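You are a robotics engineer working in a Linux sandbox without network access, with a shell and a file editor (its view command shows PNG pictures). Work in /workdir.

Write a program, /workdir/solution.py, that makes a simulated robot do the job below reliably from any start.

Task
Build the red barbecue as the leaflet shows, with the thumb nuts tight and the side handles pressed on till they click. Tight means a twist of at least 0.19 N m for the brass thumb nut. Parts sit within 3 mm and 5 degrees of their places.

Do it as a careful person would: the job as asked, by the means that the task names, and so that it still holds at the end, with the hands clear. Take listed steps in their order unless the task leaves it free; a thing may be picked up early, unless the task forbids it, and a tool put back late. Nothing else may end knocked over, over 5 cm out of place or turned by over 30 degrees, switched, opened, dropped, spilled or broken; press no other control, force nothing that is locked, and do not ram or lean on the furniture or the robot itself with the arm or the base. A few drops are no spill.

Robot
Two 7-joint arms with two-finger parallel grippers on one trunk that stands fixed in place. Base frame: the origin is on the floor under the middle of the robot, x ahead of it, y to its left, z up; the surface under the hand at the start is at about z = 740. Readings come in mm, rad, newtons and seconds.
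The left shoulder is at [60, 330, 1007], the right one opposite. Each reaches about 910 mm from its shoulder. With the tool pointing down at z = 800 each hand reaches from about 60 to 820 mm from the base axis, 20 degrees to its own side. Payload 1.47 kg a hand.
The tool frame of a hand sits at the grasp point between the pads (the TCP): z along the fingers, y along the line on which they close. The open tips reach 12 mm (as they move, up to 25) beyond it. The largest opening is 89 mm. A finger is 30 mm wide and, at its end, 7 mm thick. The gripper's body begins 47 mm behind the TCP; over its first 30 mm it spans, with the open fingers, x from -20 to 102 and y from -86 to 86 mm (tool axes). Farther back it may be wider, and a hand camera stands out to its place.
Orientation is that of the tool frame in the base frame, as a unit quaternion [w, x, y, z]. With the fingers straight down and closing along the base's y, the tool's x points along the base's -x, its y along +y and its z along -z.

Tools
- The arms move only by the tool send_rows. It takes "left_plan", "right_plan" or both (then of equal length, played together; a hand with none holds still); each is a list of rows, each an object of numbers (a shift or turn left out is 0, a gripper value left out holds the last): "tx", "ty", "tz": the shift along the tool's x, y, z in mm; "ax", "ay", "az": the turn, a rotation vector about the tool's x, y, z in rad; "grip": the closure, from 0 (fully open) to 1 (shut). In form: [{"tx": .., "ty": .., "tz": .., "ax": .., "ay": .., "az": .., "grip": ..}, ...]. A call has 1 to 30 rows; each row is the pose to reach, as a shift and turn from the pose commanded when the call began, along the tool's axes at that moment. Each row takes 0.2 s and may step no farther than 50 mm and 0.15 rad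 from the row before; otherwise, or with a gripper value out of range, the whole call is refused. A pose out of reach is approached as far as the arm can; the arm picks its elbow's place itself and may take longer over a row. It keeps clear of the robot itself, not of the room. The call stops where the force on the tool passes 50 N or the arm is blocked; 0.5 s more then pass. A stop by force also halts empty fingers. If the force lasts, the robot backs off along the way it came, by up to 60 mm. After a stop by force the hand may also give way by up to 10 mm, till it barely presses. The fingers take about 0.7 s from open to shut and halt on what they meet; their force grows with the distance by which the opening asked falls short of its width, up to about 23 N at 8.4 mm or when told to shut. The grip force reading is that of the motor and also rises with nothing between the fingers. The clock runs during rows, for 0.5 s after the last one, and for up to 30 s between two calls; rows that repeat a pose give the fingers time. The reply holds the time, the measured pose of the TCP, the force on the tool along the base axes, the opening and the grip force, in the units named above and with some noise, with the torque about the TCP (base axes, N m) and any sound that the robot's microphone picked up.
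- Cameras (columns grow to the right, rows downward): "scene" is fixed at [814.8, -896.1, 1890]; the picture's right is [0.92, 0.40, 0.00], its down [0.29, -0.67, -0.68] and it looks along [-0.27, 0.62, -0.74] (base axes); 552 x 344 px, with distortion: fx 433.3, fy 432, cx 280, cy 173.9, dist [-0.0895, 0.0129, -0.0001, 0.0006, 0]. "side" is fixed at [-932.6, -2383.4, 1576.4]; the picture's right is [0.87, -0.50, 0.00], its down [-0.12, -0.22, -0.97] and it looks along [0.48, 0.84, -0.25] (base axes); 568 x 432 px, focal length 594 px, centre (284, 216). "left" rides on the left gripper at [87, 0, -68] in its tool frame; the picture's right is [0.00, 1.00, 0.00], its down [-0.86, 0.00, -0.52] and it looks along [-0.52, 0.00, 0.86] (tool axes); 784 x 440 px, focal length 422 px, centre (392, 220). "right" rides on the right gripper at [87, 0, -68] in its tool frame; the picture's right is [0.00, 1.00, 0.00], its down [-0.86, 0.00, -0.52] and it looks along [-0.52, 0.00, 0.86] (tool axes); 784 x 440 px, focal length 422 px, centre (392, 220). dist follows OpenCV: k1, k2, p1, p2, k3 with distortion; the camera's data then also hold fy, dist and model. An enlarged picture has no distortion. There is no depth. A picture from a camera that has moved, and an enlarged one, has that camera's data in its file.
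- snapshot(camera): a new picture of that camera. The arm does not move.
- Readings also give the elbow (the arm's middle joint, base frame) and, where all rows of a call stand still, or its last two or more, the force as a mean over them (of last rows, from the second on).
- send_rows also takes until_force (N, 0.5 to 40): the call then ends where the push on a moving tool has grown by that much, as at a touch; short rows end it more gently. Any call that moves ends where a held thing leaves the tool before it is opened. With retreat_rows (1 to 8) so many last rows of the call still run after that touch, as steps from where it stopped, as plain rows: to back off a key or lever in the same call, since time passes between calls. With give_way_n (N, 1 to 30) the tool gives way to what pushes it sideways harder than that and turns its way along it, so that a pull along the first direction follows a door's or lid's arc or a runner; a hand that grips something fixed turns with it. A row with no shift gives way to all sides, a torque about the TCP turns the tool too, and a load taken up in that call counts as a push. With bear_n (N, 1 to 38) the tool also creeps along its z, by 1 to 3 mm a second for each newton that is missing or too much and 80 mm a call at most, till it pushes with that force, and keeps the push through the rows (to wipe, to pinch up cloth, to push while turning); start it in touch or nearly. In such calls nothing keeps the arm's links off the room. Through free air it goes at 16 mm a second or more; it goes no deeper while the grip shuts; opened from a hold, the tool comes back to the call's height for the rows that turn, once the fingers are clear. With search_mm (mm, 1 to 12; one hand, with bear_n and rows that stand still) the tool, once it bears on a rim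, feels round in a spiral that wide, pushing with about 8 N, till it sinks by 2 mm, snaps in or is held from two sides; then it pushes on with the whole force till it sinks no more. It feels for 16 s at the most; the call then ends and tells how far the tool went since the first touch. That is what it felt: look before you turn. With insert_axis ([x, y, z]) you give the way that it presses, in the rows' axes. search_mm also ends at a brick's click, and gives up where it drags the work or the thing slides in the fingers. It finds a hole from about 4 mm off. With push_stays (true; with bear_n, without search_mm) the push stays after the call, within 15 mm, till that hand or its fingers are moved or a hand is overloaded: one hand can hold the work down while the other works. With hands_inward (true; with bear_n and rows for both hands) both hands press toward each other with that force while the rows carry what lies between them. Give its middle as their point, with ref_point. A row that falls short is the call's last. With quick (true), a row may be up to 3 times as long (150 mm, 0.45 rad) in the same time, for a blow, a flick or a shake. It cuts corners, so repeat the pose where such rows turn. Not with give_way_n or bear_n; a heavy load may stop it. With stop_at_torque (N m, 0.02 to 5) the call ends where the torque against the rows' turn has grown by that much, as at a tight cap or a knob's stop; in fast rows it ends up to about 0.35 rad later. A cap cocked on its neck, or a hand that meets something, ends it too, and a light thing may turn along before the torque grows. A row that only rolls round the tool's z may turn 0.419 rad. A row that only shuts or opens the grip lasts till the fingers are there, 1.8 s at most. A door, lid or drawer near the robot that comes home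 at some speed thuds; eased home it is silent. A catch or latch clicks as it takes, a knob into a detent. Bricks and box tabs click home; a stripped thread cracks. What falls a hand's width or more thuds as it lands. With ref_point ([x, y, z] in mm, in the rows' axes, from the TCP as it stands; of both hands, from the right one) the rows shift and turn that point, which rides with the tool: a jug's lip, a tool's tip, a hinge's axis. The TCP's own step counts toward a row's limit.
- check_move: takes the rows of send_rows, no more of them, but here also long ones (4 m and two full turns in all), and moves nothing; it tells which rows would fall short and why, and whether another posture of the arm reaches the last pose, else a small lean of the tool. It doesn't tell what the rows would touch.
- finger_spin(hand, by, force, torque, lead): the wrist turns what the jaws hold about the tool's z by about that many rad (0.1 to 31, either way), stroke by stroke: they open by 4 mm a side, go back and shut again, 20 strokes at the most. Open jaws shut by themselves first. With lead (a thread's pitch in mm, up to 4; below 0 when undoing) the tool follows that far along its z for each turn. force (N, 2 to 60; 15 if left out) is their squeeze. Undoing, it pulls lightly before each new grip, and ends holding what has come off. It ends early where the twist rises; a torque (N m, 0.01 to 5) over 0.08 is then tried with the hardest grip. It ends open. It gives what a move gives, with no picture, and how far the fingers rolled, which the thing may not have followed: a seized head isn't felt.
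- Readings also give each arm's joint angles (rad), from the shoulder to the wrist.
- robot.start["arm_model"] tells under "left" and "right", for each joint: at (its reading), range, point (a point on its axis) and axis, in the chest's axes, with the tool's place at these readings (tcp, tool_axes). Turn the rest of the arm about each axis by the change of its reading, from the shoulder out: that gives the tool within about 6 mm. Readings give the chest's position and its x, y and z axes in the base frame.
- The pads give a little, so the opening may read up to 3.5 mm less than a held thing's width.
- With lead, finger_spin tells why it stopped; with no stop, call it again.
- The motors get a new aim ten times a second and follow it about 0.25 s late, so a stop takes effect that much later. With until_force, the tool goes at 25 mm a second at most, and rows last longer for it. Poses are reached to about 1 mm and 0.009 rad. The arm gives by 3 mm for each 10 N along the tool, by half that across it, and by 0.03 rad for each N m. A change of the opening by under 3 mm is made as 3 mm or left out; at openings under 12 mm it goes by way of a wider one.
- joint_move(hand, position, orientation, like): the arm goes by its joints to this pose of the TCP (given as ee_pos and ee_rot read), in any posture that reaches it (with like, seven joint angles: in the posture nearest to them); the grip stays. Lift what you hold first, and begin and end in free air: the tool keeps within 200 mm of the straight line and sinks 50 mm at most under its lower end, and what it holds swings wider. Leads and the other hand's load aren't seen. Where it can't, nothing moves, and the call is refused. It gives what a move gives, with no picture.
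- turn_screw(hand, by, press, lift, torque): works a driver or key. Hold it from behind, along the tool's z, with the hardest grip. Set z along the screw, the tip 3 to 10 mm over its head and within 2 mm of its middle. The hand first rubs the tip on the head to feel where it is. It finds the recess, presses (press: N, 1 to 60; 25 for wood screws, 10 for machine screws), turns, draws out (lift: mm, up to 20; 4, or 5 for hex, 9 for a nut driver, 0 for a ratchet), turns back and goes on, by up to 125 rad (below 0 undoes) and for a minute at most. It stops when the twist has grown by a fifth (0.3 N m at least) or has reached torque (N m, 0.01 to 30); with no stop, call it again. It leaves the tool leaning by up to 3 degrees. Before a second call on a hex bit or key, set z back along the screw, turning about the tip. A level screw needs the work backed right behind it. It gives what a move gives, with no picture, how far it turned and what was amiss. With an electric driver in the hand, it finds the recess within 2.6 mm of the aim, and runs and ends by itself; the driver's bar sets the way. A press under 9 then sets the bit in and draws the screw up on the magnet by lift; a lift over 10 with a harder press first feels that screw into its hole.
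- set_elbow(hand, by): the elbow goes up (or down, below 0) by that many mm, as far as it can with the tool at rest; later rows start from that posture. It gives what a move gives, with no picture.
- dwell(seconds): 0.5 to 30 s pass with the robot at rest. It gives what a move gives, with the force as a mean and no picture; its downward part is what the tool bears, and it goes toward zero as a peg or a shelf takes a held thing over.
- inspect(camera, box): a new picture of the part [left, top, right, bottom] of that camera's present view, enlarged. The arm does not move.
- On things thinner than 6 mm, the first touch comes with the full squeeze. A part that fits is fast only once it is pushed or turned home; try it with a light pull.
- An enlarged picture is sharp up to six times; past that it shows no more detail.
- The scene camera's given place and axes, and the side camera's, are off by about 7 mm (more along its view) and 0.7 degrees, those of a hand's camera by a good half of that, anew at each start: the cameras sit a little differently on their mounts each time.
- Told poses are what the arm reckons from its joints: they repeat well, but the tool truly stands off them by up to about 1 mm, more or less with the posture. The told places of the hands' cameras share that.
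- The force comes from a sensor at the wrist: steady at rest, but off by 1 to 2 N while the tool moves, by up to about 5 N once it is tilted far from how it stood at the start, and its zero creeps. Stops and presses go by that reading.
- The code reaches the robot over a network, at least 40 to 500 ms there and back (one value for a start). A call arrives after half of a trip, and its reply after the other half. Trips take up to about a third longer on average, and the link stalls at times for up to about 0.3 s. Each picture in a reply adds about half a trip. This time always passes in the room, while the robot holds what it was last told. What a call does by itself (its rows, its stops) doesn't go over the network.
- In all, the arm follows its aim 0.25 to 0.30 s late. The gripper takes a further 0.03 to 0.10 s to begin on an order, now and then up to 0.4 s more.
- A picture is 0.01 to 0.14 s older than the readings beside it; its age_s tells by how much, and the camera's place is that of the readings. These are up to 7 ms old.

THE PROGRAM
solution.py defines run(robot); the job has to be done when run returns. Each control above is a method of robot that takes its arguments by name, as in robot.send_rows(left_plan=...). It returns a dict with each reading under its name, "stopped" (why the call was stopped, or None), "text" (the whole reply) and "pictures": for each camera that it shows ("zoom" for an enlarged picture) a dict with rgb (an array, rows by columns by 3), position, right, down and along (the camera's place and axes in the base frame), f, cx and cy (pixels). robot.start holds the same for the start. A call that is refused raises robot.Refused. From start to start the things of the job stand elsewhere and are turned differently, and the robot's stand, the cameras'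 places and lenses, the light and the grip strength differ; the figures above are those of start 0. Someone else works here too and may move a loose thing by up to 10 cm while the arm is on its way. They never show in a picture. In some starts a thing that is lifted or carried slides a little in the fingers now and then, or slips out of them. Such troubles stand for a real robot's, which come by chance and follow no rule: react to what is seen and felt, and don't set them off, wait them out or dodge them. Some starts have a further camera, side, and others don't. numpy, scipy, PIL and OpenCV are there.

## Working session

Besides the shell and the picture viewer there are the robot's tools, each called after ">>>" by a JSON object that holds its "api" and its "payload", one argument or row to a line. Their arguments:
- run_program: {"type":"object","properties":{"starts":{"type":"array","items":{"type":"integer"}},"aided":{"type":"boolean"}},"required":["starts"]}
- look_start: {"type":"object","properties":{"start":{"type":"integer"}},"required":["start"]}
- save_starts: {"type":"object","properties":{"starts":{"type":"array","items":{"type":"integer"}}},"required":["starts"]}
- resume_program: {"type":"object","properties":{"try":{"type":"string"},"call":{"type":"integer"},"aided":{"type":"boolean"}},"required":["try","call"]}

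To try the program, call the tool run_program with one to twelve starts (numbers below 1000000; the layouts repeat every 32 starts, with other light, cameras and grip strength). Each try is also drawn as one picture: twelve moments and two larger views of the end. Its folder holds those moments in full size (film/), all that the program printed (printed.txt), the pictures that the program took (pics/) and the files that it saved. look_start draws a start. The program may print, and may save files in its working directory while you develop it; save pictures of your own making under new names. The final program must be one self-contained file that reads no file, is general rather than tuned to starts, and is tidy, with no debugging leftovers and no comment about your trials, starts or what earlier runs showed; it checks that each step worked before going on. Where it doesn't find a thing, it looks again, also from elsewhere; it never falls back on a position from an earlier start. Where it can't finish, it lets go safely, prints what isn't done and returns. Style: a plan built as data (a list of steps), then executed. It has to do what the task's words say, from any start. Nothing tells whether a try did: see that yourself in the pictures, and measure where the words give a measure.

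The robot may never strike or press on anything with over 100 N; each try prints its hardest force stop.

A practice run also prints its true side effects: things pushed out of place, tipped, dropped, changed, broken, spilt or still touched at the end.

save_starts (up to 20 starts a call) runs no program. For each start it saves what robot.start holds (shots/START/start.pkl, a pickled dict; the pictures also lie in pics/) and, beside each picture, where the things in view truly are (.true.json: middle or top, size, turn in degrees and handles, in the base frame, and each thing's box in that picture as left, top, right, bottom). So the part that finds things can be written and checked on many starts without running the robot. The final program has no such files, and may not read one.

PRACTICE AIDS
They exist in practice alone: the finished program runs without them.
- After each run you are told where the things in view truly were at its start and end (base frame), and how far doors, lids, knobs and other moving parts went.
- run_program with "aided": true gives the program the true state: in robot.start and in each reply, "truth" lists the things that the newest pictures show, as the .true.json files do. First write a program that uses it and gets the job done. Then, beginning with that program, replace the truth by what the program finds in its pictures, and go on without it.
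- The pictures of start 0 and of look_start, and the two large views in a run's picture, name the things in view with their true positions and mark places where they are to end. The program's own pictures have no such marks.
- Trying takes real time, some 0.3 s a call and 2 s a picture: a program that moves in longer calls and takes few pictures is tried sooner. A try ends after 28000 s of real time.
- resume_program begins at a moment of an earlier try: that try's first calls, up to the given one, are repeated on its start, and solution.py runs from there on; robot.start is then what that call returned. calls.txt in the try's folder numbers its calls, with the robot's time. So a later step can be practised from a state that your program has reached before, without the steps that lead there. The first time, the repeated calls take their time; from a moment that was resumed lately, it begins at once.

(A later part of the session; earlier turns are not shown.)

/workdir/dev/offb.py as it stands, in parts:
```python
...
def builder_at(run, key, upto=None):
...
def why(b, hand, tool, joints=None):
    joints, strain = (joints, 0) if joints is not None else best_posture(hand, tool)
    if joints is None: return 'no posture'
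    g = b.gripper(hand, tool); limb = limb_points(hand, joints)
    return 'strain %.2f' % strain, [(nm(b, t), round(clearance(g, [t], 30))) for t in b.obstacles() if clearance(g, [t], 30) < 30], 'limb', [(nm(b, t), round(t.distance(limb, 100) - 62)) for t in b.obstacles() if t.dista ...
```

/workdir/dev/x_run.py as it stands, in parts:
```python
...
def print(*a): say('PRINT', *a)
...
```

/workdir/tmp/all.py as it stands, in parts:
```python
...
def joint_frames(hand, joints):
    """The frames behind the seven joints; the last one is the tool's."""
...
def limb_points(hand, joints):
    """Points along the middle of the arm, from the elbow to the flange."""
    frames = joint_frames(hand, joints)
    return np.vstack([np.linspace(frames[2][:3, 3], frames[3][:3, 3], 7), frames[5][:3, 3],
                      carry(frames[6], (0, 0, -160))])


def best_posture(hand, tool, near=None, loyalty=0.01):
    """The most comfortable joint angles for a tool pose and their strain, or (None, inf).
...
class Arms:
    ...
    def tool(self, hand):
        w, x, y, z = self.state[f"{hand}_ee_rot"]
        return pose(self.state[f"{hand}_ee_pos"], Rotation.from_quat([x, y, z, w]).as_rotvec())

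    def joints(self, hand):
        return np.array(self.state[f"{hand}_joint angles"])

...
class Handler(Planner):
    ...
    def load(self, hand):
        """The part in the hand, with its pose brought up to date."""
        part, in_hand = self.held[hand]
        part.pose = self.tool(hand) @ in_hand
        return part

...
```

```bash
cd /workdir && cat src/25_finding.py src/27_search.py; cat dev/offb.py; cat tmp/q4.py; cat tmp/press.py
```

```text
# ---------------------------------------------------------------------------------------------
# Finding things by their colours
# ---------------------------------------------------------------------------------------------

def silhouette(view, things, grow=0):
    """The pixels that these things cover."""
    mask = np.zeros(view.size[::-1], np.uint8)
    for thing in things:
        key = (id(thing.model), (inverse(view.camera) @ thing.pose).round(3).tobytes())
        if key not in view.images:
            solids = [carry(thing.pose, solid.reshape(-1, 3)) for solid in thing.model.solids]
            view.images[key] = [cv2.convexHull(view.pixels(corners).clip(-3e4, 3e4).round().astype(np.int32))
                                for corners in solids if carry(inverse(view.camera), corners)[:, 2].max() > 5]
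        for outline in view.images[key]:
            cv2.fillConvexPoly(mask, outline, 1)
    return cv2.dilate(mask, np.ones((2 * grow + 1,) * 2, np.uint8)) > 0


def tones(view, table, covers):
    """How far each pixel is grey, dark and brass, compared with the wood of the table."""
    if "tones" not in view.images:
        red, green, blue = np.log(cv2.GaussianBlur(view.rgb.astype(np.float32), (0, 0), 1.0) + 6).transpose(2, 0, 1)
        cool, yellow, light = blue - red, green - (red + blue) / 2, (red + green + blue) / 3
        bare = silhouette(view, [table]) & ~silhouette(view, [*view.grippers, *covers], 4)
        if bare.sum() < 2000:
            bare[:] = True
        counts, steps = np.histogram(cool[bare], np.arange(-1.2, 0.5, 0.02))
        counts = ndimage.gaussian_filter1d(counts.astype(float), 1.5)
        warmest = np.flatnonzero((counts == ndimage.maximum_filter1d(counts, 7)) & (counts > 0.4 * counts.max()))[0]
        wood = np.float32(bare & (np.abs(cool - steps[warmest] - 0.04) < 0.1))

        def above_wood(channel):
            usual = np.median(channel[wood > 0])
            return channel - usual - cv2.blur((channel - usual) * wood, (90, 90)) / (cv2.blur(wood, (90, 90)) + 0.05)

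        cool, yellow, light = above_wood(cool), above_wood(yellow), light - np.median(light[wood > 0])
        shares = np.dstack([(cool - 0.06) / 0.09, (-light - 0.45) / 0.3, (yellow - 0.07) / 0.06])
        view.images["tones"] = np.uint8(255 * shares.clip(0, 1))
    return view.images["tones"] / np.float32(255)


class Chart:
    """A map of one level, into which the views are merged."""

    def __init__(self, height, centre, half, cell=2.0):
        self.cell, self.corner = cell, np.asarray(centre[:2]) - half
        xs, ys = (self.corner[axis] + np.arange(0, 2 * half[axis], cell) for axis in (0, 1))
        self.points = np.dstack(np.broadcast_arrays(xs[:, None], ys, height))

    def flattened(self, view, image):
        return sample(image.astype(np.float32), view.pixels(self.points), cv2.BORDER_CONSTANT)

    def merged(self, views, covers, layer):
        """The mean of each view's layer where nothing covers it, steep views counting most; else 0."""
        total, seen = 0.0, 0.01
        for view in views:
            rays = view.camera[:3, 3] - self.points
            free = cv2.erode(self.flattened(view, ~silhouette(view, [*view.grippers, *covers], 2)), None)
            weight = free * (rays[..., 2] ** 2 / (rays * rays).sum(2)) ** 3
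            total, seen = total + layer(view) * weight, seen + weight
        return np.float32(total / seen)

    def tone(self, views, table, covers, tone):
        """1 where the level has the tone, -1 where it is bare."""
        def layer(view):
            grey, dark, brass = self.flattened(view, tones(view, table, covers)).transpose(2, 0, 1)
            wood = (1 - grey) * (1 - brass)
            return {"steel": grey * (1 - 0.7 * dark) - wood, "black": grey * dark - wood, "brass": 2 * brass}[tone]
        return self.merged(views, covers, layer)

    def edges(self, views, covers):
        """The direction of the level's edges, as two maps of a vector of twice their angle."""
        return self.merged(views, covers, lambda view: edge_directions(
            self.flattened(view, view.colours(0.6)), 1.5, view.grain).transpose(2, 0, 1))

    def stencil(self, model, yaw, band):
        """How far each cell round the model's middle is from the model, seen from above."""
        radius = int((np.linalg.norm((model.high - model.middle)[:2]) + band + 4) / self.cell) + 1
        outside = np.ones((2 * radius + 1,) * 2, np.uint8)
        for solid in model.solids:
            corners = carry(flat(0, 0, 0, yaw), solid.reshape(-1, 3) - model.middle)[:, 1::-1] / self.cell + radius
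            cv2.fillConvexPoly(outside, cv2.convexHull((corners * 16).astype(np.int32)), 0, shift=4)
        return cv2.distanceTransform(outside, cv2.DIST_L2, 3) * self.cell

    def best_places(self, model, yaws, score, least, count):
        """The best scores, and the poses on the table that have them; score gives a map for each yaw."""
        peaks = [np.zeros((0, 4))]
        for turn, yaw in enumerate(yaws):
            scores = score(yaw)
            cells = np.argwhere((scores == cv2.dilate(scores, np.ones((7, 7)))) & (scores > least))
            peaks.append(np.c_[scores[tuple(cells.T)], np.full(len(cells), turn), cells])
        peaks, places = np.vstack(peaks), []
        peaks = peaks[np.argsort(-peaks[:, 0])]
        for rank, (value, turn, *cell) in enumerate(peaks):
            beaten = (np.abs(wrap(peaks[:rank, 1] - turn, len(yaws))) < 3) & (np.abs(peaks[:rank, 2:] - cell) < 4).all(1)
            if not beaten.any():
                middle = flat(*(self.corner + np.array(cell) * self.cell), TABLE_Z, yaws[int(turn)])
                places.append((value, middle @ flat(*-model.middle[:2])))
            if len(places) == count:
                break
        return places

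    def places_by_tone(self, model, yaws, tone, band, count):
        """Where the model has the tone and the band round it doesn't."""
        def score(yaw):
            gap = self.stencil(model, yaw, band)
            within, around = (correlate(tone, zone / zone.sum()) for zone in (gap == 0, (gap > 3) & (gap <= 3 + band)))
            return np.minimum(within - around, 4 * within + 0.5) / 2
        return self.best_places(model, yaws, score, 0.25, count)

    def places_by_outline(self, model, yaws, edges, count):
        """Where the model's outline runs along edges."""
        def score(yaw):
            outline = edge_directions(np.float32(self.stencil(model, yaw, 6) == 0)[..., None], 1.5, 0.1)
            return sum(correlate(edges[axis], outline[..., axis]) for axis in (0, 1)) / np.hypot(*outline.T).sum()
        return self.best_places(model, yaws, score, 0.1, count)


def correlate(chart, stencil):
    return cv2.filter2D(chart, -1, np.float32(stencil), borderType=cv2.BORDER_CONSTANT)


def brass_spots(views, table, covers, known, centre, half, cell):
    """The middles of the spaces in this box that are brass in the most views, the surest first; known nuts apart."""
    points = centre + grid(*((size, cell) for size in half))
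    points = points.reshape(len(points), -1, 3)
    score = 0.0
    for view in views:
        brass = tones(view, table, covers)[..., 2] * ~silhouette(view, [part for part in known if part.kind is NUT], 3)
        score += sample(cv2.GaussianBlur(brass, (0, 0), 4 * view.scale_at(centre[2])), view.pixels(points), cv2.BORDER_CONSTANT)
    score *= points[..., 2] > TABLE_Z
    while score.max() > 0:
        near = np.linalg.norm(points - points.reshape(-1, 3)[score.argmax()], axis=2) < 35
        yield points[near & (score >= 0.9 * score.max())].mean(0)
        score[near] = 0


def nut_at(head):
    return flat(*head) @ flat(0, 0, -NUT_HEAD)


def over_table(table, points, margin):
    return (np.abs(carry(inverse(table.pose), points)[..., :2]) < TABLE.high[:2] - margin).all(-1)


def on_table(thing, place):
    """The place, raised or lowered until the thing touches the table."""
    return raised(place, TABLE_Z - carry(place, thing.model.corners)[:, 2].min())


def settled(thing):
    """The thing's pose; if that nearly stands on the table, or a post in its board, the one that does."""
    level = TABLE_Z + BOARD_HOLES[0][2, 3] * (thing.model is POST.model)
    standing = flat(*thing.pose[:2, 3], level, yaw_of(thing.pose))
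    return standing if tilt_of(thing.pose) < 0.04 and thing.pose[2, 3] < level + 4 else thing.pose


ON_TABLE = np.array([5.0, 5.0, 0.5, 0.004, 0.004, 0.08])


def find_lying(kind, count, views, table, covers, centre, half):
    """The poses of up to so many parts of this kind that rest on the table, the surest first."""
    model = kind.model
    chart = Chart(TABLE_Z + (kind.seen_at or 0.6 * model.high[2]), centre, half)
    length = model.high[0] - model.low[0]
    yaws = np.arange(0, 2 * np.pi / kind.turns, np.pi / max(24, length // 6)) if kind.turns else [0.0]
    tone = chart.tone(views, table, covers, kind.tone) * over_table(table, chart.points, 0)
    places = chart.places_by_tone(model, yaws, tone, 6, 3 * count + 5)
    if kind is NUT:
        heads = [carry(place, (0, 0, kind.seen_at)) for _, place in places[:count]]
        return [nut_at(next(brass_spots([view for view in views if view.shows(head[None], covers)[0]] or views,
                                        table, covers, [], head, (20, 20, 20), 2), head)) for head in heads]
    spread = ON_TABLE * (1, 1, 1, 1, 1, kind.turns > 0)
    fits = [(score, fit(Thing(model, place), views, covers, spread, (4, 2, 1))) for score, place in places]
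    found = []
    for score, result in sorted(fits, key=lambda pair: -pair[0] * pair[1].match ** 2):
        thing = Thing(model, result.pose)
        if result.match > 0.35 and score * result.match > 0.2 and clearance(thing, found, 1.0) >= 1.0:
            found.append(thing)
    return [settled(thing) for thing in found[:count]]


def find_board(views, covers, centre, half):
    """The fit of the board that the posts stand in."""
    chart = Chart(TABLE_Z + 14, centre, half)
    places = chart.places_by_outline(BOARD, np.arange(60) * np.pi / 60, chart.edges(views, covers), 6)
    stand = joined(Thing(BOARD, np.eye(4)), *(Thing(POST.model, hole) for hole in BOARD_HOLES))
    poses = [place @ turn for _, place in places for turn in (np.eye(4), HALF_TURN)]
    return best_fit(stand, poses, views, covers, ON_TABLE, (3, 1.5))


def fit_nut(centre, views, blockers):
    """The fit of a nut that rests in any attitude with its head at about this point."""
    def tried(head, sway=0.25):
        nut = Thing(NUT.model, head @ flat(0, 0, -NUT_HEAD))
        starts = [nut.pose] + scan(nut, views, [], grid((8, 2), (8, 2), (12, 2), 0, 0, 0), 2.0, pose(centre), 1)
        return best_fit(nut, starts, views, blockers, (3, 3, 3, sway, sway, sway), (2.5, 1.5, 0.8, 0.4), head)

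    level = tried(pose(centre), 0.002)
    best = max((tried(flat(*centre, heading) @ pose(turn=(0, tilt, 0))) for tilt in (0.6, 1.57)
                for heading in np.arange(8) * np.pi / 4), key=Fit.merit)
    best = best if abs(np.sin(tilt_of(best.pose))) > 0.2 and best.match > level.match + 0.02 else level
    overturned = tried(best.pose @ pose((0, 0, NUT_HEAD), (np.pi, 0, 0)), 0.002 if best is level else 0.25)
    collar_shows = tilt_of(overturned.pose) > 2 and overturned.match > 0.87 * best.match
    return overturned if collar_shows or overturned.match > best.match else best


# ---------------------------------------------------------------------------------------------
# Finding parts that have fallen
# ---------------------------------------------------------------------------------------------

def unexplained_edges(view, things, scale):
    """The directions of the picture's edges that none of these things accounts for."""
    blur = max(0.5 * scale, 1.2)
    directions = edge_directions(view.colours(blur / 2), blur, view.grain)
    known = np.zeros((*directions.shape[:2], 12), bool)
    for thing in things:
        points, tangents = visible_edges(thing, view, [], 5000)
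        pixels = view.pixels(points)
        right, down = (view.pixels(points + tangents) - pixels).T
        known[(*pixels.round().astype(int).T[::-1], np.round(np.arctan2(down, right) * 12 / np.pi).astype(int) % 12)] = True
    width = 2 * round(1.5 * scale + 1.5) + 1
    known = ndimage.maximum_filter(known, (width, width, 3), mode="wrap")
    own = np.round(np.arctan2(directions[..., 1:], directions[..., :1]) * 6 / np.pi).astype(int) % 12
    hidden = silhouette(view, [*view.grippers, *(thing for thing in things if thing.model is LEAFLET)], 4)
    return directions * ~(np.take_along_axis(known, own, 2) | hidden[..., None])


class Search:
    """Finds a part that rests in any attitude.

    Many poses of its middle are tried, and the best of them climb to where they agree better with the pictures.
    """

    def __init__(self, kind, views, things, level):
        model = Model(kind.model.solids)
        self.middle, self.random = pose(model.middle), np.random.default_rng(0)
        self.edges = [(view, view.scale_at(level), unexplained_edges(view, things, view.scale_at(level))) for view in views]
        cells = np.c_[model.points / 5, np.abs(model.tangents) * 1.5, model.normals.sum(1) * 0.7].round()
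        chosen = self.random.permutation(np.unique(cells, axis=0, return_index=True)[1])
        self.points, self.tangents = model.points[chosen] - self.middle[:3, 3], model.tangents[chosen]
        self.normals, self.sharp = model.normals[chosen], model.sharp[chosen]

    def scores(self, turns, places, blur, most):
        """How well each pose agrees with the pictures, judged by so many edge points."""
        turns, points = turns.as_matrix(), self.points[:most]
        total = -0.01 * (TABLE_Z - 3 - places[:, 2] - (turns[:, 2] @ points.T).min(1)).clip(0)
        for view, scale, directions in self.edges:
            rays = np.einsum("nij,ni->nj", turns, unit(view.camera[:3, 3] - places))
            first, second = np.float32(rays @ self.normals[:most].transpose(1, 2, 0))
            length = np.sqrt(1.001 - np.float32(rays @ self.tangents[:most].T) ** 2)
            shown = np.where(self.sharp[:most], length * (np.maximum(first, second) > 0), (length - np.abs(first + second)).clip(0))
            blurred = cv2.GaussianBlur(directions, (0, 0), blur * scale)
            total += (agreement(view, blurred, points, self.tangents[:most], turns, places) * shown).mean(1)
        return total

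    def bears_out(self, place):
        """Whether the pictures show edges at this pose that belong to nothing else."""
        middle = (place @ self.middle)[None]
        return self.scores(Rotation.from_matrix(middle[:, :3, :3]), middle[:, :3, 3], 1.0, 400)[0] > 0.028 * len(self.edges)

    def best(self, turns, places, blur, most, count, crowd, gap):
        """Which poses are the best; no more than a crowd of them lie within the gap of each other."""
        order = np.argsort(-self.scores(turns, places, blur, most))
        near, chosen = cdist(places[order], places[order]) < gap, np.zeros(len(order), bool)
        for rank in range(len(order)):
            chosen[rank] = (near[rank] & chosen).sum() < crowd
        return order[chosen][:count]

    def climb(self, turns, places, blur, most, brood=20):
        """For each pose, the best of some poses near it."""
        steps = self.random.normal(size=(len(places), brood, 6)) * self.random.uniform(size=(len(places), brood, 1)) * blur
        steps[:, 0] = 0
        steps, parents, extent = steps.reshape(-1, 6), np.arange(len(places)).repeat(brood), self.points.std(0)
        turns = turns[parents] * Rotation.from_rotvec(steps[:, 3:] / np.sqrt((extent ** 2).sum() - extent ** 2))
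        places = places[parents] + turns.apply(steps[:, :3] * (1 + extent / 8))
        best = self.scores(turns, places, blur, most).reshape(-1, brood).argmax(1) + np.arange(0, len(places), brood)
        return turns[best], places[best]

    def sown(self, centre, half, count):
        """The best of many random poses that have the middle in this box, and rather lie on a side than lean."""
        angles = self.random.normal(size=(count, 3)) * (9, 0.3, 0.3) * self.random.uniform(size=(count, 1)) ** 0.7
        turns = Rotation.from_euler("ZYX", angles + self.random.integers(4, size=(count, 3)) * (np.pi / 2, 0, np.pi / 2))
        places = centre + self.random.uniform(-1, 1, (count, 3)) * half
        best = np.argsort(-self.scores(turns, places, 7, 40))[:int(300 / np.sqrt(np.prod(half) / 1e6 + 1))]
        return turns[best], places[best]

    def places(self, centre, half, count):
        """The likeliest poses that have the middle in this box."""
        turns, places = zip(*(self.sown(centre, half, 30000) for _ in range(int(np.prod(half) / 1e6) + 1)))
        turns, places = Rotation.concatenate(turns), np.vstack(places)
        for blur, climbers, most in ((7, 300, 40), (5, 300, 60), (4, 200, 80), (3, 150, 100), (2, 100, 150), (1.5, 60, 250)):
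            best = self.best(turns, places, blur, most, climbers, climbers // 4, min(half))
            turns, places = self.climb(*self.climb(turns[best], places[best], blur, most), blur, most)
        return [pose(places[index], turns[index].as_rotvec()) @ inverse(self.middle)
                for index in self.best(turns, places, 1.5, 400, count, 1, min(half) / 2)]


def rests(thing, things):
    """Whether the thing touches the table or one of the things, sinking into these no more than onto a peg."""
    height, gap = thing.probes()[:, 2].min() - TABLE_Z, clearance(thing, things, 8)
    return height > -4 and gap > -8.5 and min(height, gap) < 5


def fit_any_way_up(kind, places, views, things):
    """The best fit of a part that has about one of these poses, but may be rolled over or turned end for end."""
    middle, long = pose(kind.model.middle), np.eye(3)[0 if kind.turns else 2]
    spread = np.r_[2, 2, 2, np.where(long, 0.2 * (kind.turns > 0), 0.06)]
    rolls = {BURNER: 8, POST: 2}.get(kind, 4)

    def tried(place):
        thing = Thing(kind.model, place)
        thing.pose = fit(thing, views, things, spread, (3, 1.5), place @ middle).pose
        shifts = grid(*((size, 1.5) for size in 1.5 + long * thing.radius() / 2), 0, 0, 0)
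        thing.pose = scan(thing, views, things, shifts, 1.5, thing.pose @ middle, 1)[0]
        return fit(thing, views, things, spread, (1.5, 0.8, 0.4), thing.pose @ middle)

    def support(seen):
        upright = 1.05 if tilt_of(seen.pose) < 0.8 else 1.0
        return seen.count * (seen.match - 0.25) * upright * (1.0 if rests(Thing(kind.model, seen.pose), things) else 0.6)

    def turned(place):
        return [tried(place @ middle @ flat(0, 0, 0, end) @ pose(turn=(roll, 0, 0)) @ inverse(middle))
                for roll in np.arange(rolls) * 2 * np.pi / rolls for end in (0, np.pi)[:1 + (kind.turns == 1)]]

    best = max(turned(places[0]) + [tried(place) for place in places[1:]], key=support)
    return max([best] + turned(best.pose), key=support)
"""offline Builder at a checkpoint of a run"""
exec(open('/workdir/dev/lib.py').read())
KBN = {k.name: k for k in KINDS}
class FakeRobot:
    class Refused(Exception): pass
    def __init__(self, start): self.start = start
def builder_at(run, key, upto=None):
    d = glob.glob(f'/workdir/runs/{run}*')[0]; CK = pickle.load(open(d + '/ck.pkl', 'rb')); S = CK[key]; st = {}
    for n, c, k, r in pickle.load(open(d + '/state.pkl', 'rb'))['trace']:
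        if n <= (upto or key): st.update(r)
    b = Builder(FakeRobot(st))
    b.mounts = S['mounts']; b.firebox = Thing(FIREBOX, S['firebox']); b.table = Thing(TABLE, S['table']); b.leaflet = Thing(LEAFLET, S['leaflet']); b.board = S['board'] is not None and Thing(BOARD, S['board']) or None
    b.parts = [Part(KBN[n].model, T, KBN[n], None if m is None else PLAN[m], m is not None) for n, T, m in S['parts']]
    if upto is None: b.aim = S['aim']
    for p, f in zip(b.parts, S.get('fastened', [])): p.fastened = f
    for p in b.parts: p.rough = p.kind is NUT and not p.step and not b.in_firebox(p)
    b.source = S.get('source')
    if S.get('part'):
        i, n, T = S['part']; b.part = b.parts[i] if i is not None else Part(KBN[n].model, T, KBN[n])
    b.held = {h: (b.parts[i], T) for h, (i, T) in S.get('held', {}).items()}
    return b
def nm(b, t): return getattr(getattr(t, 'kind', None), 'name', None) or {id(FIREBOX): 'firebox', id(KNOBS): 'knobs', id(LEAFLET): 'leaflet', id(BOARD): 'board', id(WALL_AND_SHELF): 'wall', id(PEDESTAL): 'pedestal'}[id(t.model)]
def why(b, hand, tool, joints=None):
    joints, strain = (joints, 0) if joints is not None else best_posture(hand, tool)
    if joints is None: return 'no posture'
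    g = b.gripper(hand, tool); limb = limb_points(hand, joints)
    return 'strain %.2f' % strain, [(nm(b, t), round(clearance(g, [t], 30))) for t in b.obstacles() if clearance(g, [t], 30) < 30], 'limb', [(nm(b, t), round(t.distance(limb, 100) - 62)) for t in b.obstacles() if t.distance(limb, 100) < 92 and t not in b.pedestals], 'off', round(b.elbow_room(hand, tool, joints))
exec(open('/workdir/dev/offb.py').read())
def explain(b, hand, goal):
    start = b.aim[hand]
    print(hand, 'from', start[:3,3].round(), 'to', goal[:3,3].round(), 'elbow now', round(b.elbow_room(hand, start, b.joints(hand))))
    joints = best_posture(hand, goal, b.joints(hand))[0]
    if joints is None: print('no posture'); return
    print(' goal elbow', round(b.elbow_room(hand, goal, joints)), why(b, hand, goal))
    for level in sorted({start[2, 3], goal[2, 3], *np.arange(min(start[2, 3], goal[2, 3]) + 30, 1210, 30)}):
        out = b.way_out(hand, start, level, 1.0); into = b.way_out(hand, goal, level, 0.01)
        if not (out and into): print('  ', round(level), 'out', bool(out), 'into', bool(into)); continue
        (first, leaving), (last, arriving) = out[-1], into[-1]
        count = int(max(apart(first, last)[0] / 30, np.abs(arriving - leaving).max() / 0.12)) + 2
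        swing = [(joint_frames(hand, j)[-1], j) for j in np.linspace(leaving, arriving, count)[1:-1]]
        print('  ', round(level), 'elbow out', [round(b.elbow_room(hand, *s)) for s in out], 'swing', round(min([99]+[b.elbow_room(hand, *s) for s in swing])), 'into', [round(b.elbow_room(hand, *s)) for s in into], 'room', round(min([99]+[b.room(hand, *s, ROOM) for s in swing])))
if __name__ == '__main__':
    b = builder_at('039_start277', 143)
    explain(b, 'left', HOME['left']); explain(b, 'right', HOME['right']); explain(b, 'right', ASIDE['right'])
    print(limb_points('left', b.joints('left')).round()); print(limb_points('right', b.joints('right')).round())
import pickle, glob, sys, re
for d in sorted(glob.glob('/workdir/runs/%s*' % sys.argv[1])):
    S = pickle.load(open(d + '/state.pkl', 'rb')); last = ''
    for n, c, k, r in S['trace']:
        m = [l for l in r['text'].split('\n') if 'hardest' in l or 'stops so far' in l]
        m = ' / '.join(m)
        if m and m != last: print(d.split('/')[-1], n, c, m, '|', r.get('stopped')); last = m
```

```bash
cd /workdir && cat dev/hooks.py dev/x_run.py dev/sim.py; cat tmp/seg.sh tmp/sum.sh; cat tmp/cfg.py; tmp/seg.sh 039_start270 315 336 all | cut -c1-260
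```

```text
# ---- development hooks (never part of the final program) ----
import pickle, time, os, json, traceback
np.set_printoptions(suppress=True, linewidth=200, precision=2)
_LOG = open('dev.txt', 'w'); _T0 = time.time(); _N = [0]; _VIEWS = []; _FITS = []; _QUIET = [True]; _LIVE = collections.deque(maxlen=4); _TRACE = []
import builtins
def say(*a): builtins.print(f'[{_N[0]}]', *a, file=_LOG, flush=True)
def tw(M): return twist_of(M) * [1, 1, 1, 1e3, 1e3, 1e3]
_call = Arms.call
def _logged_call(self, control, **k):
    try: r = _call(self, control, **k)
    except Trouble as e: say('REFUSED', e); raise
    _N[0] += 1
    _TRACE.append((_N[0], control, {a: b for a, b in k.items() if not a.endswith('_plan')}, {a: b for a, b in r.items() if a != 'pictures'}))
    extra = ' / '.join(l for l in r['text'].split('\n') if not l.startswith(('left_', 'right_', 'chest', 'time', 'left joints', 'right joints', 'stopped in row')))[:400]
    stop = str(r.get('stopped')).split('; the commanded')[0]
    if (r.get('stopped') and 'changed by as much' not in stop) or control not in ('send_rows', 'snapshot', 'inspect', 'joint_move') or 'bear_n' in k or any(w in r['text'] for w in ('reach', 'sound', 'heard', 'click', 'thud')):
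        say(control, 'stopped:', stop, '|', extra, *[('T', r[h + '_ft_torque'], self.force(h), self.opening(h)) for h in HANDS if 'stop_at_torque' in k and h + '_plan' in k], *[(h, self.force(h).round(1), self.tool(h)[2, 3]) for h in HANDS if 'bear_n' in k and h + '_plan' in k])
    return r
Arms.call = _logged_call
_snap = Bench.snap
def _logged_snap(self, hand, zoom_on=None):
    v = _snap(self, hand, zoom_on); v.n = _N[0]; v.zoom = zoom_on is not None; _LIVE.append(v)
    _VIEWS.append(dict(n=v.n, hand=hand, zoom=v.zoom, opening=self.opening(hand), tool=self.tool(hand), other=(self.tool(OTHER[hand]), self.opening(OTHER[hand])), told=v.told, focal=v.focal, centre=v.centre)); return v
Bench.snap = _logged_snap
_travel = Bench.travel
def _logged_travel(self, hand, goal):
    _travel(self, hand, goal)
    _QUIET[0] or say('travel', hand, goal[:3, 3].round(), 'err', np.round(apart(goal, self.tool(hand)), 3), 'q', self.joints(hand).round(1))
Bench.travel = _logged_travel
def part_list(b): return [(p.kind.name, p.pose, PLAN.index(p.step) if p.step else None) for p in b.parts]
def save_state(b, **more):
    pickle.dump(dict(views=_VIEWS, fits=_FITS, confirms=_CONF, trace=_TRACE, mounts=b.mounts, firebox=b.firebox and b.firebox.pose, table=b.table and b.table.pose, leaflet=b.leaflet and b.leaflet.pose, board=b.board and b.board.pose, parts=part_list(b), **more), open('state.pkl', 'wb'))
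def start_number(): return int(os.getcwd().split('start')[-1])
KBN = {k.name: k for k in KINDS}
def restore(b, S):
    b.mounts = S['mounts']; b.firebox = Thing(FIREBOX, S['firebox']); b.table = Thing(TABLE, S['table']); b.leaflet = Thing(LEAFLET, S['leaflet']); b.board = S['board'] is not None and Thing(BOARD, S['board']) or None
    b.parts = [Part(KBN[n].model, T, KBN[n], None if m is None else PLAN[m], f or m is not None) for (n, T, m), f in zip(S['parts'], S.get('fastened', [False] * 99))]; b.aim = S['aim']
    b.held = {h: (b.parts[i], T) for h, (i, T) in S.get('held', {}).items()}; b.source = S.get('source'); b.misses = [m for m in S.get('misses', []) if isinstance(m, tuple)]
    for p in b.parts: p.rough = p.kind is NUT and not p.step and not b.in_firebox(p)
    if S.get('part'):
        i, n, T = S['part']; b.part = b.parts[i] if i is not None else Part(KBN[n].model, T, KBN[n])
_CK = {}
def checkpoint(b, note):
    _CK[_N[0]] = dict(n=_N[0], note=note, time=b.state['time'], aim=dict(b.aim), mounts=b.mounts, firebox=b.firebox.pose, table=b.table.pose, leaflet=b.leaflet.pose, board=b.board and b.board.pose, parts=part_list(b),
                      held={h: (b.parts.index(p), T) for h, (p, T) in b.held.items()}, fastened=[p.fastened for p in b.parts], source=b.source, misses=list(b.misses),
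                      part=b.part and (b.parts.index(b.part) if b.part in b.parts else None, b.part.kind.name, b.part.pose))
    pickle.dump(_CK, open('ck.pkl', 'wb')); say('===', note, 't %.0f cpu %.0f real %.0f' % (b.state['time'], time.process_time(), time.time() - _T0)); save_state(b)
def resumed(b):
    """the checkpoint named in tmp/resume.txt (run folder, key), if this is a resumed try"""
    if b.state['time'] < 1: return None
    run, k = open('/workdir/tmp/resume.txt').read().split(); S = pickle.load(open(f'/workdir/runs/{run}/ck.pkl', 'rb'))[int(k)]
    restore(b, S); _N[0] = S['n']; say('resumed', run, k, S['time'], b.state['time']); return S
def wrap_method(cls, name, after):
    old = getattr(cls, name)
    def new(self, *a, **k):
        r = old(self, *a, **k); after(self, r, *a, **k); return r
    setattr(cls, name, new)
def F(b, hand): return 'F', b.force(hand).round(1), 'w', b.opening(hand)
def name_of(thing): return getattr(getattr(thing, 'kind', None), 'name', 'firebox' if thing.model is FIREBOX or len(thing.model.solids) >= len(FIREBOX.solids) else '-')
_locate = locate
def locate(thing, views, blockers, spread, bounds, frame):
    r = _locate(thing, views, blockers, spread, bounds, frame)
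    say('   loc', name_of(thing), [v.n for v in views], '%.2f/%.2f' % (r.match, r.weakest), 'moved', tw(inverse(frame) @ r.pose @ inverse(thing.pose) @ frame).round(1))
    _FITS.append(dict(ns=[v.n for v in views], cams=[v.camera for v in views], kind=[k.name for k in KINDS if k.model is thing.model], before=[v.before and v.before.n for v in views], start=thing.pose, pose=r.pose, frame=frame, doubt=(spread, bounds),
                      blockers=[(name_of(t), t.pose) for t in blockers if name_of(t) != '-']))
    return r
_fit_nut = fit_nut
def fit_nut(*a):
    r = _fit_nut(*a); say('   fit_nut %.2f/%.2f' % (r.match, r.weakest), r.pose[:3, 3].round(1), 'tilt %.2f' % tilt_of(r.pose)); return r
_misfit = misfit
def misfit(part, seat, standoff=0.0):
    r = _misfit(part, seat, standoff); say('   misfit %.1f' % r, tw(inverse(nearest_alike(part, seat)) @ part.pose).round(1)); return r
def way_text(b, r):
    if r.first: return f'PASS {r.first.hand}->{r.hand} cost {r.cost:.2f} from {r.first.start[:3, 3].round()} meet {r.first.end[:3, 3].round()} to {r.end[:3, 3].round()}'
    direct = r.end[2, 3] > TABLE_Z + 30
    return f"{r.hand} cost {r.cost:.2f} lean {np.arcsin((r.start @ r.hold)[2, 0]):.2f} from {r.start[:3, 3].round()} tilt {tilt_of(r.start):.2f} to {r.end[:3, 3].round()} " + ('DRAG' if r.dragged else 'direct' if direct else 'HALT')
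wrap_method(Planner, 'next_way', lambda b, r, *a: say('WAY', way_text(b, r)))
_confirm = Surveyor.confirm; _CONF = []
def confirm(b, part):
    n0, start, t0 = _N[0], part.pose, time.process_time(); known = [(p.kind.name, p.pose) for p in b.parts if p is not part]
    r = _confirm(b, part)
    views = [v for v in _LIVE if v.n > n0]
    _CONF.append(dict(kind=part.kind.name, start=start, pose=part.pose, ok=r, ns=[v.n for v in views], cams=[v.camera for v in views], known=known, firebox=b.firebox.pose))
    say('CONFIRM', part.kind.name, r, [v.n for v in views], 'from', Thing(part.model, start).middle().round(), 'to', part.middle().round(), 'tilt %.2f' % tilt_of(part.pose), 'cpu %.0f' % (time.process_time() - t0)); return r
Surveyor.confirm = confirm
_faw = fit_any_way_up
def fit_any_way_up(*a):
    r = _faw(*a); say('   any way up %.2f/%.2f' % (r.match, r.weakest), 'tilt %.2f' % tilt_of(r.pose)); return r
wrap_method(Surveyor, 'look_again', lambda b, r, part: say('LOOKED AGAIN', part.kind.name, 'missing', [(k.name, b.missing(k)) for k in KINDS if b.missing(k)], 'cpu %.0f' % time.process_time()))
wrap_method(Handler, 'take', lambda b, r, way: say('took', *F(b, way.hand)))
wrap_method(Fastener, 'screw', lambda b, r, hand, *a: say('screwed', *F(b, hand), 't', b.state['time']))
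wrap_method(Fastener, 'start_thread', lambda b, r, hand, *a: say('thread', r, *F(b, hand), b.tool(hand)[2, 3]))
wrap_method(Surveyor, 'find_parts', lambda b, r, *a: say('missing', [(k.name, b.missing(k)) for k in KINDS if b.missing(k)]))
_review = Surveyor.review
def review(b, views):
    before = list(b.parts); _review(b, views); say('review lost', [(p.kind.name, p.middle().round()) for p in before if p not in b.parts])
Surveyor.review = review

_CFG = {}; exec(open('/workdir/tmp/cfg.py').read(), _CFG)
_survey, _advance, _recover, _withdraw, _run = Builder.survey, Builder.advance, Builder.recover, Builder.withdraw, run
def survey(b):
    S = resumed(b)
    if S is None: _survey(b)
    _QUIET[0] = False
    for k in _CFG['skip'](start_number()): _SKIP.add(PLAN[k])
    exec(open('/workdir/tmp/pre.txt').read(), {**globals(), 'b': b})
    if S and S.get('note', '').startswith('TROUBLE'): b.recover()
_SKIP = set(); _open = Builder.open_steps
def advance(b, step):
    if not any(p.kind is step.kind and not p.step and _misfit(p, b.firebox.pose @ step.seat) < TOLERANCE and (p.fastened or not step.fastening) for p in b.parts): checkpoint(b, f'STEP {PLAN.index(step)} {step.name}')
    try: _advance(b, step)
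    except Trouble as e: checkpoint(b, f'TROUBLE {e}'); raise
def recover(b):
    try: _recover(b)
    except Trouble as e: say('TROUBLE IN RECOVERY', e); raise
def withdraw(b):
    if b.table: checkpoint(b, 'END')
    _withdraw(b); save_state(b)
Builder.survey, Builder.advance, Builder.recover, Builder.withdraw = survey, advance, recover, withdraw
Builder.open_steps = lambda b: [s for s in _open(b) if s not in _SKIP]
def print(*a): say('PRINT', *a)
def run(robot):
    try: _run(robot)
    except Exception: say(traceback.format_exc())
    import resource; say('memory', resource.getrusage(0).ru_maxrss // 1024)
"""kinematic dry run of the plan from a checkpoint, with perfect perception: sim.py RUN[:KEY] ..."""
exec(open('/workdir/dev/offb.py').read())
LOG = []
def locate(thing, views, blockers, spread, bounds, frame):
    counts = [len(visible_edges(thing, v, blockers)[0]) for v in views]
    full = len(visible_edges(thing, Sight(looking_at(thing.middle(), 600, 0) @ CAMERA_IN_TOOL), [])[0])
    if sum(counts) < 0.25 * full and thing.model is not FIREBOX: LOG.append(f'POOR SIGHT {counts}/{full}')
    return Fit(thing.pose, 1.0, 1.0) if sum(counts) > 5 else Fit(thing.pose)
def fit(thing, *a): return Fit(thing.pose, 1.0, 1.0, None, 999)
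class Sim(Builder):
    clock = 0; way = None
    def register(self, views, anew): return True
    def mount(self, step, way): self.way = way; super().mount(step, way)
    def put(self, hand, tool, joints):
        x, y, z, w = Rotation.from_matrix(tool[:3, :3]).as_quat(); self.aim[hand] = tool
        self.state.update({f'{hand}_ee_pos': tool[:3, 3], f'{hand}_ee_rot': [w, x, y, z], f'{hand}_joint angles': joints})
    def call(self, control, **k):
        for hand in HANDS:
            if hand + '_plan' in k: self.grip(hand, 88.7 * (1 - k[hand + '_plan'][-1]['grip']))
    def grip(self, hand, opening):
        w = self.way
        for v in (w, w and w.first):
            if opening == 0 and v and not v.dragged and v.hand == hand and apart(v.part.pose @ v.hold, self.aim[hand])[0] < 5: opening = v.part.kind.width
        self.state[f'{hand}_gripper_width'] = opening
    def touches(self, hand, tool):
        if tool[2, 3] >= self.aim[hand][2, 3] - 1e-6: return hand in self.held and self.way.part.kind is NUT and self.threaded
        if hand in self.held:
            part, T = self.held[hand]; at = part.at(tool @ T)
            return at.probes()[:, 2].min() < TABLE_Z or (np.linalg.norm((at.pose - self.way.end)[:2, 3]) < 3 and at.pose[2, 3] < self.way.end[2, 3])
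        return self.opening(hand) < 1 and clearance(self.gripper(hand, tool), [self.way.part], 1) < -0.3
    threaded = False
    def start_thread(self, hand): self.threaded = True; r = super().start_thread(hand); self.threaded = False; return r
    def send(self, hand, poses, openings=(), **options):
        self.clock += 0.2 * len(poses) + 0.8
        for p in poses:
            j = best_posture(hand, p, self.joints(hand), 1.0)[0]
            if j is None: LOG.append(f'unreach {hand} {p[:3, 3].round()}'); j = self.joints(hand)
            if 'until_force' in options and self.touches(hand, p): return 'touch'
            self.put(hand, p, j)
        if len(openings): self.state[f'{hand}_gripper_width'] = openings[-1]
        if 'bear_n' in options: self.heard += 'snap'
        return 'torque' if 'stop_at_torque' in options else None
    def swing(self, hand, tool, joints): self.put(hand, tool, joints); self.clock += 3.5
    def snap(self, hand, zoom_on=None): return self.sight(hand, self.tool(hand))
    def confirm(self, part):
        self.look_round(part, 2); part.rough = False
        if tilt_of(part.pose) < 0.01:
            z = TABLE_Z
            while clearance(part.at(flat(*part.pose[:2, 3], z)), self.things(part), 1) < -2: z += 7
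            part.pose = flat(*part.pose[:2, 3], z)
        return True
    def put_down(self, hand, place):
        part = self.held[hand][0]; super().put_down(hand, place); t = tilt_of(part.pose)
        if t > 0.02:
            axis = unit(np.cross(UP, part.pose[:3, 2])); goal = 0 if t < 0.8 else np.pi / 2
            part.pose[:3, :3] = pose(turn=axis * (goal - t))[:3, :3] @ part.pose[:3, :3]; part.pose = on_table(part, part.pose)
    def choose_way(self, step, parts):
        t0 = time.time(); w = super().choose_way(step, parts); direct = apart(nearest_alike(w.part.at(w.end) if 0 else Part(w.part.model, w.end, w.part.kind), self.firebox.pose @ step.seat), w.end)[0] < 1
        if w.first: LOG.append(f'*PASS {w.first.hand[0]}>{w.hand[0]} {w.cost:.1f} meet {w.first.end[:3, 3].round()} to {w.end[:3, 3].round()} ({time.time() - t0:.0f}s)')
        else: LOG.append(f"{'' if direct and w.cost < 3 else '*'}{w.hand[0]}{w.cost:.1f}/{np.arcsin((w.start @ w.hold)[2, 0]):.1f}" + (f' drag {(w.end - w.start)[:2, 3].round()}' if w.dragged else '' if direct else f' via {w.end[:3, 3].round()}') + (f' ({time.time() - t0:.0f}s)' if time.time() - t0 > 15 else ''))
        return w
    def post_lookout(self, way):
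        super().post_lookout(way)
        if not self.lookout: LOG.append('NO LOOKOUT')
    def follow(self, hand, goal, *a):
        r = super().follow(hand, goal, *a)
        if not r and self.lookout and goal is self.lookout[0]: LOG.append('LOOKOUT BLOCKED')
        return r
def simulate(name, steps=range(20), edit=None):
    run, *key = name.split(':'); d = glob.glob(f'/workdir/runs/{run}*')[0]
    key = int(key[0]) if key else min(pickle.load(open(d + '/ck.pkl', 'rb')))
    b = builder_at(run, key); b.__class__ = Sim; t0 = time.time(); out = []
    if edit: edit(b)
    for k in steps:
        LOG.clear()
        for leg in range(8):
            if PLAN[k] not in b.open_steps(): break
            try: b.advance(PLAN[k])
            except Trouble as e:
                LOG.append(f'TROUBLE {e}')
                try: b.free_hands()
                except Trouble as e: LOG.append(f'IN RECOVERY {e}'); b.held.clear()
                if sum('TROUBLE' in l for l in LOG) > 1: break
        if PLAN[k] in b.open_steps():
            LOG.append('NOT DONE'); loose = [p for p in b.parts if p.kind is PLAN[k].kind and not p.step]
            if loose: p = loose[0]; LOG.append(str(carry(inverse(b.firebox.pose), p.middle()).round())); p.pose = b.firebox.pose @ PLAN[k].seat; p.step = PLAN[k]; p.fastened = True
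        if len(LOG) > 1 + (PLAN[k].kind is NUT) or any(l[0] == '*' for l in LOG): out.append(f'{k}: ' + ' '.join(dict.fromkeys(LOG)))
    try: b.go_home()
    except Trouble as e: out.append(f'HOME {e}')
    print(run, '%.0fs' % (time.time() - t0), 'clock %.0f' % b.clock, '\n    '.join([''] + out), flush=True); return b
if __name__ == '__main__':
    for name in sys.argv[1:]: simulate(name)
#!/bin/bash
# seg.sh RUN from to [all] : part of a dev log
cd /workdir; awk -F'[][]' -v a=$2 -v b=$3 '$2>=a && $2<=b' runs/$1*/dev.txt | grep -v "misfit [0-9][0-9][0-9]" | { [ -n "$4" ] && cat || grep -v "travel\|loc firebox"; } | sed 's/np.float64//g; s/array//g; s/  */ /g; s/\[ /[/g' | cut -c1-230
#!/bin/bash
# sum.sh RUN : troubles and ends of a batch
cd /workdir; for d in runs/$1*; do echo "## $d $(grep -h 'END\|memory' $d/dev.txt | sed 's/=== //' | tr '\n' ' ')"
awk '/=== STEP/{step=$4} /TROUBLE|PRINT (Stop|Not)|Traceback|Error|PASS|review lost \[\(|missing \[\(/{print step": "$0}' $d/dev.txt | sed 's/stopped in row/row/; s/; the commanded pose.*//; s/np.float64//g; s/array//g; s/  */ /g; s/=== TROUBLE/T/; s/ t [0-9]* cpu.*//; s/arm was stopped on its way//' | cut -c1-${2:-150} | head -${3:-25}; done
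skip = lambda s: []
[318] travel left [454. -72. 913.] err [1.52 0. ] q [0.5 0.7 0.2 1.2 0.2 1.7 0.7]
[319] fit_nut 0.67/0.71 [332.6 -71.5 752.2] tilt 1.53
[319] CONFIRM thumb nut True [315, 319] from [342. -72. 754.] to [341. -71. 753.] tilt 1.53 cpu 3
[319] WAY right cost 3.08 lean -0.13 from [333. -71. 752.] tilt 1.53 to [317. -74. 742.] HALT
[322] travel right [355. -74. 822.] err [0.99 0.01] q [0.2 0.1 0.5 2.4 0.1 0.7 0.6]
[323] loc thumb nut [323] 0.80/0.77 moved [-1.8 0.3 -1.3 0. 0.7 4.5]
[327] took F [-0.3 -0.4 -0.2] w 24.3
[328] REFUSED joint_move was refused: it found no way there; nothing moved
[331] travel right [317. -86. 799.] err [0.95 0. ] q [-0.5 0.8 0.3 2.6 -1.6 -0.9 -0.2]
[332] send_rows stopped: stopped in row 15 (right hand): the arm was blocked (forearm on something outside) | the right forearm leant on something, up to 56 N / hardest press of base, trunk or arm so far: 55 N / stops so far: 1
[334] === STEP 5 right thumb nut t 977 cpu 101 real 1072
```

```bash
cd /workdir && cat > tmp/q5.py <<'EOF'
exec(open('/workdir/dev/offb.py').read())
CK = pickle.load(open(glob.glob('/workdir/runs/039_start270*')[0] + '/ck.pkl', 'rb')); print(sorted(CK))
key = max(k for k in CK if k <= 319)
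for upto in (327, 328, 329, 330, 331, 332):
    b = builder_at('039_start270', key, upto=upto)
    j = b.joints('right'); fr = joint_frames('right', j)
    print(upto, 'tool', b.tool('right')[:3,3].round(), 'z', b.tool('right')[:3,2].round(2), 'q', j.round(2), 'elbow', b.state['right_elbow'])
    print(limb_points('right', j).round().tolist())
    print('  best', best_posture('right', b.tool('right')), best_posture('right', b.tool('right'), j))
    print('  ', why(b, 'right', b.tool('right'), j), b.state['text'][-300:] if upto == 332 else '')
EOF
python3 tmp/q5.py
```

```text
[44, 77, 104, 126, 210, 225, 296, 313, 334, 412, 437, 458, 483, 506, 530, 569, 595, 621, 645, 669, 693, 720, 745, 774, 798, 822]
327 tool [353. -71. 790.] z [-0.13  0.03 -0.99] q [0.08 0.15 0.59 2.46 0.03 0.64 0.62] elbow [144.0, -294.0, 1289.9]
[[144.0, -294.0, 1290.0], [174.0, -265.0, 1249.0], [204.0, -237.0, 1207.0], [234.0, -209.0, 1166.0], [264.0, -181.0, 1125.0], [294.0, -152.0, 1083.0], [324.0, -124.0, 1042.0], [385.0, -78.0, 1035.0], [373.0, -76.0, 949.0]]
  best (array([0.36, 0.13, 0.32, 2.46, 0.11, 0.64, 0.57]), np.float64(0.007951402882481006)) (array([0.36, 0.13, 0.32, 2.46, 0.11, 0.64, 0.57]), np.float64(0.00959253541912009))
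   ('strain 0.00', [('firebox', 24), ('knobs', 23), ('thumb nut', 3)], 'limb', [], 'off', 328) 
328 tool [353. -72. 910.] z [-0.13  0.03 -0.99] q [ 0.07 -0.16  0.58  2.34  0.22  1.03  0.5 ] elbow [55.8, -300.8, 1302.9]
[[56.0, -301.0, 1303.0], [100.0, -270.0, 1280.0], [144.0, -240.0, 1256.0], [188.0, -209.0, 1233.0], [232.0, -178.0, 1209.0], [275.0, -147.0, 1186.0], [319.0, -116.0, 1162.0], [385.0, -78.0, 1155.0], [373.0, -76.0, 1069.0]]
  best (array([ 0.59, -0.13,  0.08,  2.34,  0.13,  1.02,  0.57]), np.float64(0.006105978308213109)) (array([ 0.59, -0.13,  0.08,  2.34,  0.13,  1.02,  0.57]), np.float64(0.011455873578474253))
   ('strain 0.00', [], 'limb', [], 'off', 316) 
329 tool [ 520. -126.  865.] z [ 0.49  0.19 -0.85] q [-0.07  0.09  0.39  2.51 -0.67 -0.    0.27] elbow [135.1, -316.1, 1295.0]
[[136.0, -316.0, 1295.0], [174.0, -302.0, 1252.0], [212.0, -288.0, 1210.0], [251.0, -274.0, 1168.0], [289.0, -260.0, 1126.0], [327.0, -246.0, 1084.0], [365.0, -233.0, 1042.0], [400.0, -173.0, 1075.0], [442.0, -157.0, 1001.0]]
  best (array([ 0.81,  0.08, -0.4 ,  2.56, -0.06, -0.04, -0.21]), np.float64(0.005823535037739501)) (array([ 0.64,  0.07, -0.26,  2.55, -0.21, -0.04, -0.09]), np.float64(0.02150637539728848))
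   ('strain 0.00', [], 'limb', [], 'off', 409) 
330 tool [317. -86. 910.] z [-0.    0.91 -0.41] q [-0.46  0.34  0.4   2.66 -1.75 -1.03  0.2 ] elbow [198.0, -375.1, 1267.2]
[[198.0, -375.0, 1267.0], [220.0, -369.0, 1213.0], [243.0, -364.0, 1159.0], [265.0, -358.0, 1105.0], [287.0, -353.0, 1052.0], [310.0, -347.0, 998.0], [332.0, -342.0, 944.0], [317.0, -311.0, 1012.0], [317.0, -232.0, 976.0]]
  best (array([ 1.39, -0.87, -1.17,  2.93,  0.89,  0.4 , -2.13]), np.float64(0.48910867804162395)) (array([-0.55,  0.36,  0.5 ,  2.66, -1.77, -1.  ,  0.21]), np.float64(0.49799954887181563))
   ('strain 0.00', [], 'limb', [], 'off', 326) 
331 tool [317. -87. 798.] z [ 0.    0.91 -0.42] q [-0.46  0.8   0.33  2.61 -1.64 -0.87 -0.24] elbow [286.9, -422.9, 1175.0]
[[287.0, -423.0, 1175.0], [289.0, -409.0, 1118.0], [291.0, -396.0, 1061.0], [293.0, -382.0, 1005.0], [295.0, -369.0, 948.0], [297.0, -355.0, 891.0], [299.0, -342.0, 834.0], [317.0, -311.0, 901.0], [317.0, -232.0, 865.0]]
  best (array([-1.4 ,  1.26,  1.03,  2.9 , -0.52,  0.05, -1.53]), np.float64(0.3241124092282059)) (array([-1.4 ,  1.26,  1.03,  2.9 , -0.52,  0.05, -1.53]), np.float64(0.37859300111711264))
   ('strain 0.00', [('flame channel', 27), ('thumb nut', 7)], 'limb', [('board', 10)], 'off', 350) 
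332 tool [318. -86. 769.] z [ 0.    0.91 -0.42] q [-0.45  0.92  0.31  2.57 -1.6  -0.86 -0.34] elbow [302.9, -430.0, 1146.0]
[[304.0, -430.0, 1146.0], [302.0, -415.0, 1089.0], [300.0, -400.0, 1033.0], [298.0, -385.0, 976.0], [296.0, -370.0, 920.0], [294.0, -355.0, 863.0], [292.0, -340.0, 807.0], [317.0, -310.0, 872.0], [317.0, -231.0, 836.0]]
  best (array([-1.32,  1.27,  1.02,  2.87, -0.15, -0.  , -1.89]), np.float64(0.268704689173236)) (array([-1.32,  1.27,  1.02,  2.87, -0.15, -0.  , -1.89]), np.float64(0.336010416825965))
   ('strain 0.00', [('flame channel', 15), ('thumb nut', -4)], 'limb', [('board', -17)], 'off', 357) N
chest position: [0.1, -0.2, 1007.0]
chest axes: [[1.0, 0.0, -0.0001], [0.0, 1.0, 0.0], [0.0001, 0.0, 1.0]]
hardest press of base, trunk or arm so far: 55 N
stops so far: 1
stopped in row 15 (right hand): the arm was blocked (forearm on something outside); the commanded pose is now the measured one
```

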